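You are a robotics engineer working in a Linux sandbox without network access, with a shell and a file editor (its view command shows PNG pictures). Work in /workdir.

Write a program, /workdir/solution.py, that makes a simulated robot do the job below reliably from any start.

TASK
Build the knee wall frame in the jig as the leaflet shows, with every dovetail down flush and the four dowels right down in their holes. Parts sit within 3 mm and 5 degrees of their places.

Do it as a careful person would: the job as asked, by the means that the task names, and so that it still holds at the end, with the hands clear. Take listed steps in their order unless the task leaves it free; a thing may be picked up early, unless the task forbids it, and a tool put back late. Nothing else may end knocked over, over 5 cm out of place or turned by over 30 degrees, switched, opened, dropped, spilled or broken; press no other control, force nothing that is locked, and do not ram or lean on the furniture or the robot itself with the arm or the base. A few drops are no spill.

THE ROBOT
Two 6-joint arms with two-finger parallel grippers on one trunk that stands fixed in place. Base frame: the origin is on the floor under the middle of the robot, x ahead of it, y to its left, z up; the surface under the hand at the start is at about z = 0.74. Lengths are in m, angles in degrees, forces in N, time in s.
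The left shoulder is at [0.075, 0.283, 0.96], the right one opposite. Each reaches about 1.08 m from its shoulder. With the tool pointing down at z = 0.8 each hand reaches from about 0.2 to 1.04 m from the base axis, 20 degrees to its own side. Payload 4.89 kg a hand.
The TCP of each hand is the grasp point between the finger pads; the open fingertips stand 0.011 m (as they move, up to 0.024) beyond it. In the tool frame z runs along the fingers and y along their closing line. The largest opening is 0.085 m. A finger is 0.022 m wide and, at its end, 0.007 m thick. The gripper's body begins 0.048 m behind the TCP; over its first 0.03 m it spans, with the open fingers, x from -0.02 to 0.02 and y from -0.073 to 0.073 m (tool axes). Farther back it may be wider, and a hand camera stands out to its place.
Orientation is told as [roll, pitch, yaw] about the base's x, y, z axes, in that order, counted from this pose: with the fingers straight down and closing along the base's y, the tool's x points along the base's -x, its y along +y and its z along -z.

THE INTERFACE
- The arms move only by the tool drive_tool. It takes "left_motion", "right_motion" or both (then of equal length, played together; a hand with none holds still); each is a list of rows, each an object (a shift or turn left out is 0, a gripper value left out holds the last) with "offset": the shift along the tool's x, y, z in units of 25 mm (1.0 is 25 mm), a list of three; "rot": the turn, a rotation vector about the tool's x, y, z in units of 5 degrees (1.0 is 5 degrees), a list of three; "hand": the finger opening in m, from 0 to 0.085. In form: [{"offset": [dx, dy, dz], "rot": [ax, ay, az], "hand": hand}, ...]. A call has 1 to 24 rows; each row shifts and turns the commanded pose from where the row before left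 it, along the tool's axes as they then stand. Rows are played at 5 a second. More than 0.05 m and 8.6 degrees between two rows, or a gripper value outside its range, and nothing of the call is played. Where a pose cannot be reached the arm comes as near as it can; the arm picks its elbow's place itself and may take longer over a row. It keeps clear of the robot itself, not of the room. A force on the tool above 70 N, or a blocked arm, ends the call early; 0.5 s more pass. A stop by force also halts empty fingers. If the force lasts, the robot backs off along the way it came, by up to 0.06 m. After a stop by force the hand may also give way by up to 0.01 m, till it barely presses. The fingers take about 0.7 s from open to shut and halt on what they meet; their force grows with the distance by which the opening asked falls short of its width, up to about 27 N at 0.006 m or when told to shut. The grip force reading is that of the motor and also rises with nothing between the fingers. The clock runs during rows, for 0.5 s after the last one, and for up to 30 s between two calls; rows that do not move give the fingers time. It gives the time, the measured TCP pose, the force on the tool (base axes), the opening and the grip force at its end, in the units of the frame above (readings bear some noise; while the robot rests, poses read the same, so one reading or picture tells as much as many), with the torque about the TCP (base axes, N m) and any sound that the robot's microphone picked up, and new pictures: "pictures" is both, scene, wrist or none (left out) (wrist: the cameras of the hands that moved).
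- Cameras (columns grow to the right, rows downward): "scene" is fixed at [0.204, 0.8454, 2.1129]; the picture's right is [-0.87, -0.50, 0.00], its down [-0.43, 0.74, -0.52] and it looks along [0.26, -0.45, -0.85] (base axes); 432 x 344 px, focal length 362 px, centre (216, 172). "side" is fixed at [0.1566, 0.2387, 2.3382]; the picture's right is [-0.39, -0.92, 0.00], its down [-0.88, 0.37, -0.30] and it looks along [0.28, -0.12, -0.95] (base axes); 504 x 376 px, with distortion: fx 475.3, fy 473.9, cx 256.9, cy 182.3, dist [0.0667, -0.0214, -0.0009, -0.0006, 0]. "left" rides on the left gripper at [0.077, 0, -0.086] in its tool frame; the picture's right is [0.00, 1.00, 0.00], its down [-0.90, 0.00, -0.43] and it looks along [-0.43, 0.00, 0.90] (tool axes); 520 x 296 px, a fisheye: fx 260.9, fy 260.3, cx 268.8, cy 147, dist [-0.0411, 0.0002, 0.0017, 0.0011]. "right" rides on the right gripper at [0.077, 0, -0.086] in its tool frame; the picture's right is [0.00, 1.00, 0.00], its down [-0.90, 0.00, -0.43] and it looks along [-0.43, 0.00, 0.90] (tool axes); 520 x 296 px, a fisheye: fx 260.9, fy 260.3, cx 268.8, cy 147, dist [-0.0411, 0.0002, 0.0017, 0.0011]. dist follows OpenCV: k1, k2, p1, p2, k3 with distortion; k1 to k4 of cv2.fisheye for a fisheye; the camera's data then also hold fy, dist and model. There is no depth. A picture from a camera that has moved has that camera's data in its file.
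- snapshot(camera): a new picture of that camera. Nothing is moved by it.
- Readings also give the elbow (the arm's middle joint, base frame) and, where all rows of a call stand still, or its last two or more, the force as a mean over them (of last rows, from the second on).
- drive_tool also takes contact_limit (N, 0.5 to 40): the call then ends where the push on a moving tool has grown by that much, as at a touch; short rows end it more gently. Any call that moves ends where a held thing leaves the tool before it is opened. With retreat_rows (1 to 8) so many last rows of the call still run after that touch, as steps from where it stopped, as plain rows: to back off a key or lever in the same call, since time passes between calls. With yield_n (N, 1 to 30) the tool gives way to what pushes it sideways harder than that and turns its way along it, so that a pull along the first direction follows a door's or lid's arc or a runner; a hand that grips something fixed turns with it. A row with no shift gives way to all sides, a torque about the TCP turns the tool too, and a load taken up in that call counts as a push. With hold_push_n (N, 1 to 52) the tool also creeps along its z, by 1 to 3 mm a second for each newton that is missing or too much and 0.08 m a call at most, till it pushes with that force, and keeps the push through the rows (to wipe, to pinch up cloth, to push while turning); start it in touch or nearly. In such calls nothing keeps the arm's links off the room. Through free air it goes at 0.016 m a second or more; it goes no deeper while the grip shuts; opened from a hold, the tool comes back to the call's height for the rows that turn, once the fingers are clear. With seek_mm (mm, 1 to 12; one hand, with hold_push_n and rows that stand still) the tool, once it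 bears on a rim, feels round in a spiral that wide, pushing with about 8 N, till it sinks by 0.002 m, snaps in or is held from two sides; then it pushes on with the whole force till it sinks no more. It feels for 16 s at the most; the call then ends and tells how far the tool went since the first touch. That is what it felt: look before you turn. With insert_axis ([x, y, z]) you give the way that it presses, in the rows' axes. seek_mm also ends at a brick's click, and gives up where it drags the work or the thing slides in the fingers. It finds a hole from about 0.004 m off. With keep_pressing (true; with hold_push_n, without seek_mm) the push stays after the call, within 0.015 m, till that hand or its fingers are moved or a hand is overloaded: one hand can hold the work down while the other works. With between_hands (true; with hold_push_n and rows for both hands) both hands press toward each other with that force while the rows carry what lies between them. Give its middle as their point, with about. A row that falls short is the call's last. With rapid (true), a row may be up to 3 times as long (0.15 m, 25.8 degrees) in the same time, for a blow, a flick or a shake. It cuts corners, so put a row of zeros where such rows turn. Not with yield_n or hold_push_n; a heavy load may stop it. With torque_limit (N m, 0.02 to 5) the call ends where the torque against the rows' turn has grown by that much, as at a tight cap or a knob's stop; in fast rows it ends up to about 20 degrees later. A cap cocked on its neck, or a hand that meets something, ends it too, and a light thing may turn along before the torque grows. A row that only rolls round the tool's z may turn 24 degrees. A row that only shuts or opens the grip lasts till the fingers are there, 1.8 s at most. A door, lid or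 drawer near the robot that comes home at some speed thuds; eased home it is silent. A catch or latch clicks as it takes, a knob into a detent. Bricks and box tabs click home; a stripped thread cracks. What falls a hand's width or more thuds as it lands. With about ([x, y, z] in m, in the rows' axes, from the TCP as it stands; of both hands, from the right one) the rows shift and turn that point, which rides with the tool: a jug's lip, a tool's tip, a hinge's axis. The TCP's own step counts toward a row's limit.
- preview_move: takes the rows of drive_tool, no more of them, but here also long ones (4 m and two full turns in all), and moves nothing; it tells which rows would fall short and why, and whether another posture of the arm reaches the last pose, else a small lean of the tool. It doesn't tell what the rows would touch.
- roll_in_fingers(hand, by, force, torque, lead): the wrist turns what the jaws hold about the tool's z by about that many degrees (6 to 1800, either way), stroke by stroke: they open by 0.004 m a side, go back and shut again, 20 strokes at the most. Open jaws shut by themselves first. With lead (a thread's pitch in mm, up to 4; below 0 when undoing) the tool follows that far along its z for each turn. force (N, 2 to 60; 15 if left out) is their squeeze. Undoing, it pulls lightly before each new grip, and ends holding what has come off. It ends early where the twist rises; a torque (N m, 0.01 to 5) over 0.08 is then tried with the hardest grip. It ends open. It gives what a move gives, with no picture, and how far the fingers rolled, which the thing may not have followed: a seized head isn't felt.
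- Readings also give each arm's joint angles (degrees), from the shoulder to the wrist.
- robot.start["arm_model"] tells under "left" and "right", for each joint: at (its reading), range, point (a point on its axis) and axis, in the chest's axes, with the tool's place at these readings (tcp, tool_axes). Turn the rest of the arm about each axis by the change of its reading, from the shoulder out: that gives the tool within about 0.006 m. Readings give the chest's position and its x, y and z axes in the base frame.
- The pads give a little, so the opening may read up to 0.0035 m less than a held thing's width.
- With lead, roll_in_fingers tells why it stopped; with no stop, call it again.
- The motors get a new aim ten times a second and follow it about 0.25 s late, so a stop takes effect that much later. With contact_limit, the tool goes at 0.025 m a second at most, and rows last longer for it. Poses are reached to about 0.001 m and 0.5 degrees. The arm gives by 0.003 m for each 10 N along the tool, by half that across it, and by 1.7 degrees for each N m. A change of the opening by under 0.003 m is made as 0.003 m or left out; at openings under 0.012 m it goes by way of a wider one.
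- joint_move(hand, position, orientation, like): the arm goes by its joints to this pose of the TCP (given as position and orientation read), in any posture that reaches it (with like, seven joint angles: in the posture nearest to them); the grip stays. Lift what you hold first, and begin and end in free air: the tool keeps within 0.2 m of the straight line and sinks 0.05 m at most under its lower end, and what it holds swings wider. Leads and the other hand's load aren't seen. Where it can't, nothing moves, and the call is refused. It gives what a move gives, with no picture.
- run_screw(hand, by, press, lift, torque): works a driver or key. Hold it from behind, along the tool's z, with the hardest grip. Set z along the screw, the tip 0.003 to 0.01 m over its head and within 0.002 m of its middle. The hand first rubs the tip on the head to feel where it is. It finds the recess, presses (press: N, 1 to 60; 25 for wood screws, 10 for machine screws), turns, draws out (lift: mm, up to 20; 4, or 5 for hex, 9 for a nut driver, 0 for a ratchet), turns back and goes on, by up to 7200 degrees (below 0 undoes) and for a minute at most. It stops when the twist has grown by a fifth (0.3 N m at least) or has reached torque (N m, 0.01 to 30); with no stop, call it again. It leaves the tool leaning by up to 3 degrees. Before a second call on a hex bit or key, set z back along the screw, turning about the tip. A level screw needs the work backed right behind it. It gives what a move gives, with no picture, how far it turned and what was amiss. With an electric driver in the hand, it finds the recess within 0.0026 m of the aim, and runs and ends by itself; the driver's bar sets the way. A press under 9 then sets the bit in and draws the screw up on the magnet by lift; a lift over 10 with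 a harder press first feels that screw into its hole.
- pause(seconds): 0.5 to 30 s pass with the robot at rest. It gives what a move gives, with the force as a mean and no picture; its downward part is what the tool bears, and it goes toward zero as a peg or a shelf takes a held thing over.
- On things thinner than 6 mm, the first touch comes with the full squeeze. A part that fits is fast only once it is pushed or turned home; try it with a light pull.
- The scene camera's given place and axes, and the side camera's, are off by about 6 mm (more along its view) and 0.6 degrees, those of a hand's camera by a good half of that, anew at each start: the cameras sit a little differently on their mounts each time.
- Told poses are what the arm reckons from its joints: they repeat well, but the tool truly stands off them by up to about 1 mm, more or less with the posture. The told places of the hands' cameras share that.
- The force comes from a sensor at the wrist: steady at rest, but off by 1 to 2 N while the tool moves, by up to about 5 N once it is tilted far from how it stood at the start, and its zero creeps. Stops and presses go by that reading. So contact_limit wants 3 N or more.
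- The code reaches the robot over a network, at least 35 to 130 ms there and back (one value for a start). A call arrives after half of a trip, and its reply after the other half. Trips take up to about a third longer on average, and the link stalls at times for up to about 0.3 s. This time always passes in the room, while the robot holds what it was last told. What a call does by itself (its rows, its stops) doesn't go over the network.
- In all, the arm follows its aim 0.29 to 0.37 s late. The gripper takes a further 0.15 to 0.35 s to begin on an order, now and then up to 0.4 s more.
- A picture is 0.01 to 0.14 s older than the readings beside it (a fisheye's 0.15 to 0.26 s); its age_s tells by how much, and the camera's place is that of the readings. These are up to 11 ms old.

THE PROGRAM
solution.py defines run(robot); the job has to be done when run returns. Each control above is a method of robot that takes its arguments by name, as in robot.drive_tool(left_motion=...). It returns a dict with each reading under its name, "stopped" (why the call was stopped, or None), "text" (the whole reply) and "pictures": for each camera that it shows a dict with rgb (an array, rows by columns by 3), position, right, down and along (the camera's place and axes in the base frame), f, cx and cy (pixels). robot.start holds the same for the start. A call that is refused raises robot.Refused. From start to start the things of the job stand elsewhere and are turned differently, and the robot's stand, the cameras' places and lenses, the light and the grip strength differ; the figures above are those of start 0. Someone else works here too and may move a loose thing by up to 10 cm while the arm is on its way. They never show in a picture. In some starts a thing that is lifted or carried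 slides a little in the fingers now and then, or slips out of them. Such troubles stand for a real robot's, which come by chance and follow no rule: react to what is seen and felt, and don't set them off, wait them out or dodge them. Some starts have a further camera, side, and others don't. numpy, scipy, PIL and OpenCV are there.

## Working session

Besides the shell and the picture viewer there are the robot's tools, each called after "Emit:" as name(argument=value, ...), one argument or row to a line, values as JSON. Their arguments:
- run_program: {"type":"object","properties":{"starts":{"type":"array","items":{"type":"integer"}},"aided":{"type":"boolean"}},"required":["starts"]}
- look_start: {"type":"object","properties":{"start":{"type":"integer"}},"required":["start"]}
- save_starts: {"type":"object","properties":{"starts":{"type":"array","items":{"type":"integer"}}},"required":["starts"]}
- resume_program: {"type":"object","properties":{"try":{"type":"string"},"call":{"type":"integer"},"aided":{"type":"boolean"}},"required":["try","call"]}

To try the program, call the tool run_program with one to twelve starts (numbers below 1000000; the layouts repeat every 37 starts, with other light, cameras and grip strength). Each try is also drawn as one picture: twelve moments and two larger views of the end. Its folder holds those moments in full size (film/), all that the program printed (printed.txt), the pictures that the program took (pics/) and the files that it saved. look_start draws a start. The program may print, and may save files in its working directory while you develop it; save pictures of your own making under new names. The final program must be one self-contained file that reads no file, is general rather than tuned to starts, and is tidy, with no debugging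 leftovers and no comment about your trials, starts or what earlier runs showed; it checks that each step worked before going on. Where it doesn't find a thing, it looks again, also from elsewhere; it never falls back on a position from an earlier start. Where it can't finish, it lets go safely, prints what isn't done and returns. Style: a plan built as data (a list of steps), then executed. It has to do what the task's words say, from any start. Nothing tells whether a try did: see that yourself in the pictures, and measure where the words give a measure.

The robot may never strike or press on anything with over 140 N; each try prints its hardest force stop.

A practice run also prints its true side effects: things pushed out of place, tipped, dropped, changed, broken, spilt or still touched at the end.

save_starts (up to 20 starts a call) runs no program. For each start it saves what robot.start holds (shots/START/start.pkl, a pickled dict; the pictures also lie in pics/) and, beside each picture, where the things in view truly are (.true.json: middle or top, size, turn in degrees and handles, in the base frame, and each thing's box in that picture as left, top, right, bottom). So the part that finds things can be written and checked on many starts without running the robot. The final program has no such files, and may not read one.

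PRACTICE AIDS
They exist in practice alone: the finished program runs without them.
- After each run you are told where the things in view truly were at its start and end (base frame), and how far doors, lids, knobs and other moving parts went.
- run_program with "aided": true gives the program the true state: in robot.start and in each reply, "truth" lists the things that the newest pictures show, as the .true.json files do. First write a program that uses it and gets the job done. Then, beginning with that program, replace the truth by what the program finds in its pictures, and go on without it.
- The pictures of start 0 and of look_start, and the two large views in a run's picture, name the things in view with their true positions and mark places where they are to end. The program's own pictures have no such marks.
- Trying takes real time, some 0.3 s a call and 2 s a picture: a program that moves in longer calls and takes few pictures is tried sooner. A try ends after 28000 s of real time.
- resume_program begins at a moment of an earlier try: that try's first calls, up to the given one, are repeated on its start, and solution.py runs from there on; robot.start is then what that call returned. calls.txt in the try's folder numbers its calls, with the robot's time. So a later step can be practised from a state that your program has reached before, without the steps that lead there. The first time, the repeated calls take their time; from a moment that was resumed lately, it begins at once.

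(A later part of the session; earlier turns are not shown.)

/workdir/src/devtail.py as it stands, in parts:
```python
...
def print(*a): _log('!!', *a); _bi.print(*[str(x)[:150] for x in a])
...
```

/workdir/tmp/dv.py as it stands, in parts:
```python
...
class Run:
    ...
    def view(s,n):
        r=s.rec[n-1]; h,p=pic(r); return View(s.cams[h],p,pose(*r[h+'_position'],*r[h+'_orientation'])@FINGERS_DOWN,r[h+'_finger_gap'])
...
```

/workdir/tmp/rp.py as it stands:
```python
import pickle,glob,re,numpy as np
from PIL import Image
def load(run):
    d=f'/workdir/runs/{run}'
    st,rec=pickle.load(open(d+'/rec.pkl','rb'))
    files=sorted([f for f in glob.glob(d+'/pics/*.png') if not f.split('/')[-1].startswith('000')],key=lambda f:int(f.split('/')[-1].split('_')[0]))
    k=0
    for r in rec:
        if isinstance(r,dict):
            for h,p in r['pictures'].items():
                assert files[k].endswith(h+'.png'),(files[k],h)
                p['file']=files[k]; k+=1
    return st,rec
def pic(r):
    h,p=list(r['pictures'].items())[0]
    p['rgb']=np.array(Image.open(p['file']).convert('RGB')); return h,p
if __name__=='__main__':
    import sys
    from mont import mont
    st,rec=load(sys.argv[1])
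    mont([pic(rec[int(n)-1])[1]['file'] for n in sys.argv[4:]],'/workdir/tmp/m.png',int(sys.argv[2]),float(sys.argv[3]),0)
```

View /workdir/start0/pics/000_side.png

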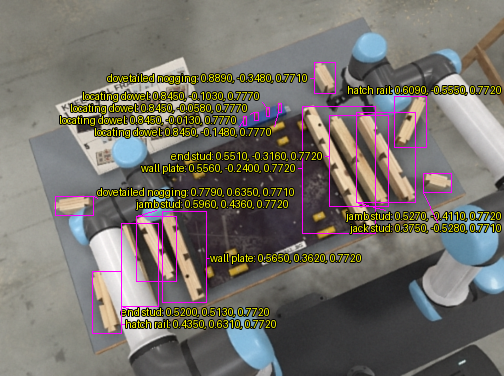

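```bash
cd /workdir && grep -h DROP runs/008*/log.txt | cut -c1-230; python3 - <<'E'
import re,glob,numpy as np,collections
D=collections.defaultdict(list)
for f in glob.glob('runs/00[78]*/log.txt'):
    L=open(f).read().split('\n')
    for i,l in enumerate(L):
        if l.startswith('==') and i>1 and L[i-1].startswith('   fit') and 'held' not in L[i-1]:
            m=re.match(r'\s+fit\s+(.*?) moved \[(.*?)\] sup \[(.*?)\]',L[i-1]); D[m[1]].append(np.array((m[2]+' '+m[3]).split(),float))
np.set_printoptions(precision=2,suppress=True,linewidth=150)
for k,v in D.items(): v=np.array(v); print(k,len(v),'\n min',v.min(0),'\n max',v.max(0))
E
```

```text
   DROP wall plate from [622.0 -345.5 803.0][-0.0 -0.0 -0.2] site [622.9 -345.4 888.5] [([0.619, -0.349, 0.772], 1.0, 0), ([0.573, 0.255, 0.772], -177.0, 0)]
   DROP wall plate from [619.0 -349.0 803.0][-0.0 -0.0 1.4] site [619.1 -348.3 889.6] [([0.62, -0.349, 0.772], 1.0, 0), ([0.573, 0.255, 0.772], -177.0, 0)]
   DROP nogging from [796.3 -469.8 803.0][-0.0 -0.0 -1.7] site [796.3 -469.5 790.6] [([0.713, -0.474, 0.771], 179.0, 0), ([0.694, 0.545, 0.771], 34.0, 0)]
   DROP nogging from [734.8 -409.6 803.0][0.0 0.0 172.0] site [735.3 -409.1 884.8] [([0.728, -0.344, 0.759], -39.0, 90), ([0.583, 0.564, 0.771], 176.0, 0)]
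   DROP jack stud from [521.3 -508.2 803.0][-0.0 0.0 25.2] site [521.7 -507.7 790.8] [([0.557, -0.415, 0.771], -155.0, 0), ([0.758, -0.001, 0.784], 0.0, 0)]
   DROP jack stud from [847.7 594.1 803.0][-0.0 0.0 144.5] site [730.6 229.2 887.9] [([0.656, 0.397, 0.759], 57.0, 90), ([0.413, -0.524, 0.771], -121.0, 0)]
   DROP nogging from [976.2 -354.2 803.0][0.0 0.0 166.7] site [670.0 -165.0 888.0] [([0.663, -0.324, 0.759], -40.0, 90), ([0.736, 0.668, 0.771], -30.0, 0)]
   DROP hatch rail from [737.6 -544.6 803.0][0.0 -0.0 -25.2] site [732.1 -395.2 887.2] [([0.736, -0.462, 0.772], 146.0, 0), ([0.481, 0.656, 0.772], 20.0, 0)]
   DROP jack stud from [485.9 -517.1 803.0][-0.0 -0.0 1.1] site [490.2 -117.0 861.6] [([0.496, -0.167, 0.834], 12.0, 90), ([0.758, 0.051, 0.783], -180.0, 0)]
wall plate 4 
 min [ 0.2  -1.14  0.07 -0.08 -0.41 -0.12  0.99  0.97] 
 max [ 1.09  0.08  1.93 -0.   -0.12  0.02  1.    0.98]
end stud 4 
 min [-1.01 -0.19  0.2  -0.01 -1.02  0.03  0.99  0.85] 
 max [1.21 0.81 2.09 0.03 0.74 0.13 0.99 0.94]
jamb stud 4 
 min [-0.78 -0.5   0.05 -0.03 -0.07 -0.08  0.99  0.75] 
 max [0.31 0.21 1.9  0.01 0.96 0.05 0.99 0.95]
nogging 4 
 min [-0.43 -0.45 -0.32 -0.01 -1.3  -0.27  0.98  0.57] 
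 max [0.44 0.39 1.14 0.01 1.31 0.17 0.98 0.84]
hatch rail 3 
 min [-0.06  0.39 -0.35 -0.06 -0.93 -0.17  0.99  0.59] 
 max [ 0.27  1.27  1.09 -0.01  0.46 -0.01  0.99  0.94]
jack stud 2 
 min [-0.75  0.18  0.07 -0.01 -1.22 -0.15  0.97  0.69] 
 max [ 1.11  0.3   0.8   0.02  0.85 -0.04  0.97  0.91]
```

```bash
cd /workdir && awk '/== dowel/{c++} c>=3' runs/008_start5/log.txt | cut -c1-200 | head -42; cat tmp/lay.py | head -20
```

```text
== dowel at (+0.188, +0.161) in the jig
   route right cost 96 grip [4.2 0.0 6.8][180.0 -30.0 -0.0] grasp [940.0 -66.9 813.8][0.0 30.0 -130.0] seat [863.2 161.5 840.0][0.0 0.0 50.0]
#314 r t682 n20 [894.3 -119.7 935.1] [-0.1 30.1 -130.0] F[-1.3 -1.7 0.2] T[0.18 -0.05 0.01] g27.6  
#315 pic right [('locat', [0.945, -0.108, 0.777], -90.0, 0), ('locat', [0.864, -0.161, 0.807], -89.0, 0)]
   fit  dowel moved [-0.21 -0.58 -0.00 -0.00 -0.00 -0.00] sup [0.97 0.97] [944.8 -62.1 810.0][-0.0 0.0 50.0] 
#316 r t684 n6 [926.4 -84.6 852.1] [-0.1 30.0 -130.0] F[-1.1 -1.1 0.3] T[0.10 -0.01 0.01] g27.6  
#317 r t686 n2 [925.7 -85.5 853.3] [-0.1 30.1 -130.0] F[-1.2 -0.9 -0.3] T[0.12 -0.07 -0.02] g27.6  
#318 r t687 n2 [925.8 -84.2 852.3] [-0.1 30.1 -130.0] F[-1.1 -1.3 -0.2] T[0.16 -0.05 0.02] g27.6  
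#319 r t689 n10 [940.4 -67.8 814.2] [0.5 29.6 -129.7] F[-1.1 -1.3 -0.1] T[0.16 -0.04 0.02] g27.6 {'contact_limit': 8} 
#320 r t691 n2 [940.3 -67.8 814.4] [0.5 29.6 -130.2] F[-1.1 -1.0 0.4] T[0.13 -0.04 0.00] g12.0  
#321 r t692 n4 [940.1 -67.1 843.4] [-0.1 30.3 -129.8] F[-1.4 -1.1 -0.4] T[0.15 -0.11 -0.02] g12.0  
#322 r t694 n6 [940.7 -67.8 924.3] [0.0 29.9 -129.8] F[-1.5 -1.0 -0.6] T[0.15 -0.11 -0.05] g12.0  
#323 r t697 n9 [843.4 137.0 923.9] [0.0 29.8 -130.3] F[-1.2 -1.7 -0.4] T[0.23 -0.07 0.01] g12.0  
#324 pic right [('locat', [0.849, 0.142, 0.887], -90.0, 0)]
   fit held dowel moved [0.01 -0.08 -0.29 0.33 0.49 0.00] sup [0.21 0.87] [848.2 142.5 919.3][0.3 0.3 49.7] tool [4.0 0.1 7.7][-179.7 -30.1 -0.0]
   fit held dowel moved [0.02 0.44 -0.73 0.02 -4.28 -0.00] sup [0.00 0.66] [863.7 161.6 905.0][0.0 -0.5 49.7] tool [18.2 -0.4 32.3][-180.0 -29.3 0.0]
!! Setback: the dowel cannot be made out in the fingers.
== dowel at (+0.188, +0.161) in the jig
#325 r t699 n2 [842.2 136.8 924.3] [0.1 29.3 -129.8] F[-1.3 -1.0 0.2] T[0.10 -0.06 -0.02] g12.0  
#326 pic right [('locat', [0.847, 0.142, 0.887], -90.0, 1)]
   fit held dowel moved [0.02 -0.08 -0.29 0.32 0.54 0.00] sup [0.17 0.87] [846.9 142.3 919.4][0.2 0.8 50.2] tool [4.0 0.1 7.7][-179.7 -30.1 -0.0]
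   fit held dowel moved [-0.03 -0.10 -1.89 -0.13 -3.49 0.00] sup [0.97 0.55] [864.2 163.0 905.2][-0.2 0.8 50.2] tool [20.5 0.1 33.2][179.9 -30.1 -0.0]
   fit  Hole moved [-0.08 -0.01 -0.00 0.00 0.00 -0.00] sup [0.89 0.98] [863.1 161.4 815.0][0.0 0.0 50.0] 
#327 r t701 n3 [840.7 135.2 904.2] [0.0 30.2 -129.8] F[-1.1 -1.3 -0.1] T[0.15 -0.04 0.01] g12.0  
#328 r t704 n18 [840.7 135.3 884.3] [0.0 30.2 -129.8] F[-1.0 -1.3 0.6] T[0.16 -0.06 0.01] g12.0 {'contact_limit': 7} stopped in row 10 (right hand): the force on the tool changed by as much as was ask
#329 r t706 n7 [840.8 135.2 937.8] [0.0 30.2 -129.8] F[-1.5 -1.2 -0.5] T[0.17 -0.11 -0.04] g12.0  
!! Setback: the dowel did not go right down.
== dowel at (+0.188, +0.161) in the jig
#330 r t707 n2 [824.6 115.6 939.2] [0.0 30.2 -130.3] F[-1.5 -1.2 -0.4] T[0.17 -0.12 -0.04] g12.0  
#331 pic right [('locat', [0.83, 0.121, 0.902], -90.0, 0)]
   fit held dowel moved [-0.03 0.55 0.01 0.12 5.19 -0.00] sup [0.38 0.22] [846.6 142.3 920.7][0.1 5.1 49.7] tool [20.5 -0.6 33.2][-179.9 -35.3 -0.0]
   fit held dowel moved [-0.06 0.08 -0.44 0.03 2.62 0.00] sup [0.97 0.49] [853.4 149.7 904.1][0.0 -9.5 49.7] tool [20.8 -0.1 52.6][-180.0 -20.7 -0.0]
   fit  Hole moved [-0.09 -0.01 -0.00 -0.00 0.00 -0.00] sup [0.98 0.89] [863.1 161.3 815.0][0.0 0.0 50.0] 
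#332 r t709 n3 [838.7 131.7 926.1] [-0.1 20.2 -129.9] F[-0.8 -1.1 0.1] T[0.15 -0.04 0.00] g12.0  
#333 r t710 n2 [838.7 131.7 927.3] [-0.2 20.8 -130.4] F[-1.1 -0.9 -0.2] T[0.12 -0.09 0.00] g12.0  
#334 r t714 n18 [839.0 132.8 885.2] [0.3 20.8 -129.7] F[-0.7 -0.7 1.0] T[0.10 -0.05 0.01] g12.0 {'contact_limit': 7} stopped in row 18 (right hand): the force on the tool changed by as much as was ask
#335 r t717 n9 [838.2 132.5 962.0] [0.3 20.8 -129.7] F[-1.0 -0.7 -0.4] T[0.10 -0.08 -0.02] g12.0  
!! Setback: the dowel did not go right down.
#336 r t718 n2 [838.2 132.5 961.9] [0.4 20.8 -129.7] F[-0.9 -0.6 -0.6] T[0.10 -0.08 -0.02] g27.6  
#337 r t721 n9 [805.7 94.8 1092.7] [0.3 20.8 -129.7] F[-0.5 -0.5 -0.5] T[0.09 -0.02 -0.02] g27.6  
   route left cost 34 grip [-1.9 0.0 3.4][180.0 -10.0 180.0] grasp [860.3 161.7 923.2][-0.1 -10.3 0.2] seat [486.8 161.4 840.0][-0.0 0.0 0.0]
== dowel at (-0.188, +0.161) in the jig
import json,glob,numpy as np
def truth(s):
    T={}
    for f in glob.glob(f'/workdir/shots/{s}/pics/*.true.json'):
        for t in json.load(open(f))['things']:
            T[(t['name'],tuple(t['centre']))]=t
    return [T[k] for k in sorted(T)]
if __name__=='__main__':
    import cv2
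    W=np.full((6*300,7*360//1,3),255,np.uint8)
    for s in range(37):
        T=truth(s)
        d=[t['centre'] for t in T if 'dowel' in t['name']]
        print(s,len(T),'dowel0',d[0], set(tuple(t['size']) for t in T).__len__(), set(t['tilt'] for t in T), ' '.join(f"{t['name'][:5]}({t['centre'][0]:.2f},{t['centre'][1]:.2f},{t['yaw']:.0f})" for t in T if 'dowel' not in t['name']))
        ox,oy=(s%7)*360+180,(s//7)*300+290
        for t in T:
            c=np.array(t['centre'][:2]);a=np.radians(t['yaw']);u=np.array([np.cos(a),np.sin(a)]);v=np.array([-u[1],u[0]])
            P=np.array([c+i*u*t['size'][0]/2+j*v*t['size'][1]/2 for i,j in[(1,1),(1,-1),(-1,-1),(-1,1)]])
            Q=np.c_[ox-P[:,1]*215,oy-P[:,0]*215]
            col={'wall':(0,0,0),'end ':(255,0,0),'jamb':(0,150,0),'hatc':(0,0,255),'dove':(255,0,255),'jack':(0,150,150),'loca':(0,100,255)}[t['name'][:4]]
```

```bash
cd /workdir && grep -n "held dowel" runs/008_start{1,2,4,12}/log.txt | cut -c1-210 | head -20; grep -B1 "held dowel" runs/008_start{4,12}/log.txt | grep pic | cut -c1-60; python3 - <<'E'
exec(open('/workdir/tmp/dv.py').read())
r=Run('008_start5')
ns=[int(x) for x in re.findall(r'#(\d+) pic[^\n]*\n   fit held dowel',r.log)]
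print(ns)
ims=[cv2.resize(r.view(n).rgb[40:296,140:400],None,fx=1.6,fy=1.6,interpolation=cv2.INTER_CUBIC) for n in ns[:3]]
Image.fromarray(np.hstack(ims)).save('/workdir/tmp/m.png')
E
```

```text
runs/008_start1/log.txt:394:   fit held dowel moved [-0.01 0.38 0.47 -0.01 -0.08 -0.00] sup [0.97 0.87] [361.9 -61.9 920.0][-0.0 0.0 0.1] tool [-0.2 0.4 1.8][180.0 0.2 180.0]
runs/008_start1/log.txt:415:   fit held dowel moved [0.01 0.59 0.43 -0.07 -0.31 0.00] sup [0.97 0.93] [737.8 -61.1 920.1][-0.2 -0.2 0.0] tool [0.3 0.6 1.6][179.9 0.2 180.0]
runs/008_start1/log.txt:437:   fit held dowel moved [0.02 1.05 1.30 0.08 -0.81 -0.00] sup [0.79 0.93] [737.1 261.4 920.5][-0.2 -1.0 -0.1] tool [0.1 1.1 0.3][-179.9 0.8 -180.0]
runs/008_start1/log.txt:446:   fit held dowel moved [0.02 0.59 -0.24 0.02 0.29 -0.00] sup [0.86 0.87] [739.4 261.9 919.7][-0.1 0.5 -0.2] tool [0.1 0.6 0.5][-180.0 0.5 180.0]
runs/008_start1/log.txt:455:   fit held dowel moved [0.02 0.81 0.14 0.11 -0.35 -0.00] sup [0.86 0.82] [739.5 262.6 919.7][-0.2 -0.5 0.3] tool [0.0 0.8 0.4][-179.9 0.9 -180.0]
runs/008_start1/log.txt:477:   fit held dowel moved [-0.02 0.39 0.77 -0.05 0.19 -0.00] sup [0.97 0.87] [360.9 261.1 920.4][-0.0 0.2 -0.0] tool [-0.5 0.4 1.0][180.0 0.0 -180.0]
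runs/008_start2/log.txt:393:   fit held dowel moved [0.00 0.08 0.45 -0.11 -0.15 0.00] sup [0.97 0.98] [461.1 -160.6 919.7][-0.2 -0.1 -0.1] tool [0.2 0.1 1.3][179.9 0.2 180.0]
runs/008_start2/log.txt:414:   fit held dowel moved [0.02 0.06 0.80 0.04 1.27 -0.00] sup [0.93 0.71] [837.7 -160.8 920.6][0.1 1.1 -0.2] tool [0.4 0.1 0.6][-180.0 -1.2 180.0]
runs/008_start2/log.txt:423:   fit held dowel moved [0.02 0.02 0.91 0.05 1.78 -0.00] sup [0.90 0.71] [839.0 -161.2 920.9][0.2 2.0 0.1] tool [0.4 0.0 -0.3][-179.9 -3.0 180.0]
runs/008_start2/log.txt:432:   fit held dowel moved [0.02 0.29 0.15 0.06 -2.64 -0.00] sup [0.97 0.93] [839.0 -161.8 919.7][-0.0 -2.8 -0.0] tool [0.3 0.3 -0.5][-179.9 -0.3 -180.0]
runs/008_start2/log.txt:490:   fit held dowel moved [-0.00 -0.12 1.34 -0.13 0.50 -0.00] sup [0.83 0.93] [839.0 160.8 920.4][-0.1 -0.1 0.1] tool [-3.9 -0.1 4.2][179.9 -20.3 -180.0]
runs/008_start2/log.txt:513:   fit held dowel moved [-0.01 0.37 1.12 0.10 0.00 0.00] sup [0.97 0.98] [462.5 162.4 920.9][0.3 -0.1 0.0] tool [-2.4 0.4 2.3][-179.9 -10.0 180.0]
runs/008_start4/log.txt:395:   fit held dowel moved [0.01 0.32 1.46 -0.15 -0.40 -0.00] sup [0.97 0.93] [411.9 -59.9 920.6][0.0 -0.4 0.0] tool [-0.4 0.3 0.2][179.8 0.1 180.0]
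runs/008_start4/log.txt:416:   fit held dowel moved [0.02 0.60 1.05 0.07 -0.40 -0.00] sup [0.97 0.93] [788.3 -61.4 920.9][0.1 -0.4 -0.0] tool [0.2 0.6 0.3][-179.9 0.5 -180.0]
runs/008_start4/log.txt:439:   fit held dowel moved [0.02 0.42 0.91 0.16 -0.58 0.00] sup [0.93 0.82] [787.2 261.5 920.0][-0.1 -0.4 -0.1] tool [-0.1 0.4 0.4][-179.8 0.8 -180.0]
runs/008_start4/log.txt:461:   fit held dowel moved [-0.00 0.20 1.24 -0.04 0.05 -0.00] sup [0.97 0.98] [408.8 258.7 922.5][0.2 0.4 0.3] tool [-2.1 0.2 1.6][180.0 -9.9 -180.0]
runs/008_start12/log.txt:431:   fit held dowel moved [0.02 0.42 2.41 -0.06 -0.56 0.00] sup [0.86 0.98] [410.6 -110.9 920.0][0.1 -0.9 -0.0] tool [0.6 0.4 -0.7][179.9 0.6 180.0]
runs/008_start12/log.txt:454:   fit held dowel moved [0.02 0.58 1.21 -0.12 0.56 0.00] sup [0.90 0.77] [788.7 -110.6 921.0][-0.1 0.5 -0.0] tool [-0.7 0.6 0.5][179.9 -0.2 -180.0]
runs/008_start12/log.txt:478:   fit held dowel moved [0.02 0.79 1.71 -0.02 0.01 -0.00] sup [0.97 0.82] [788.7 211.2 921.4][-0.0 -0.1 0.1] tool [-2.3 0.8 1.7][180.0 -10.2 -180.0]
runs/008_start12/log.txt:500:   fit held dowel moved [0.00 0.27 0.57 -0.03 -0.00 0.00] sup [0.93 0.87] [412.9 213.3 919.9][-0.2 0.1 -0.5] tool [0.3 0.3 0.9][180.0 0.1 180.0]
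runs/008_start4/log.txt-#290 pic right [('locat', [0.412, -0
runs/008_start4/log.txt-#304 pic right [('locat', [0.788, -0
runs/008_start4/log.txt-#320 pic left [('locat', [0.789, 0.2
runs/008_start4/log.txt-#335 pic right [('locat', [0.409, 0.
runs/008_start12/log.txt-#322 pic right [('locat', [0.412, -
runs/008_start12/log.txt-#338 pic right [('locat', [0.789, -
runs/008_start12/log.txt-#355 pic left [('locat', [0.789, 0.
runs/008_start12/log.txt-#370 pic right [('locat', [0.413, 0
[290, 308, 324, 326, 331, 382]
```

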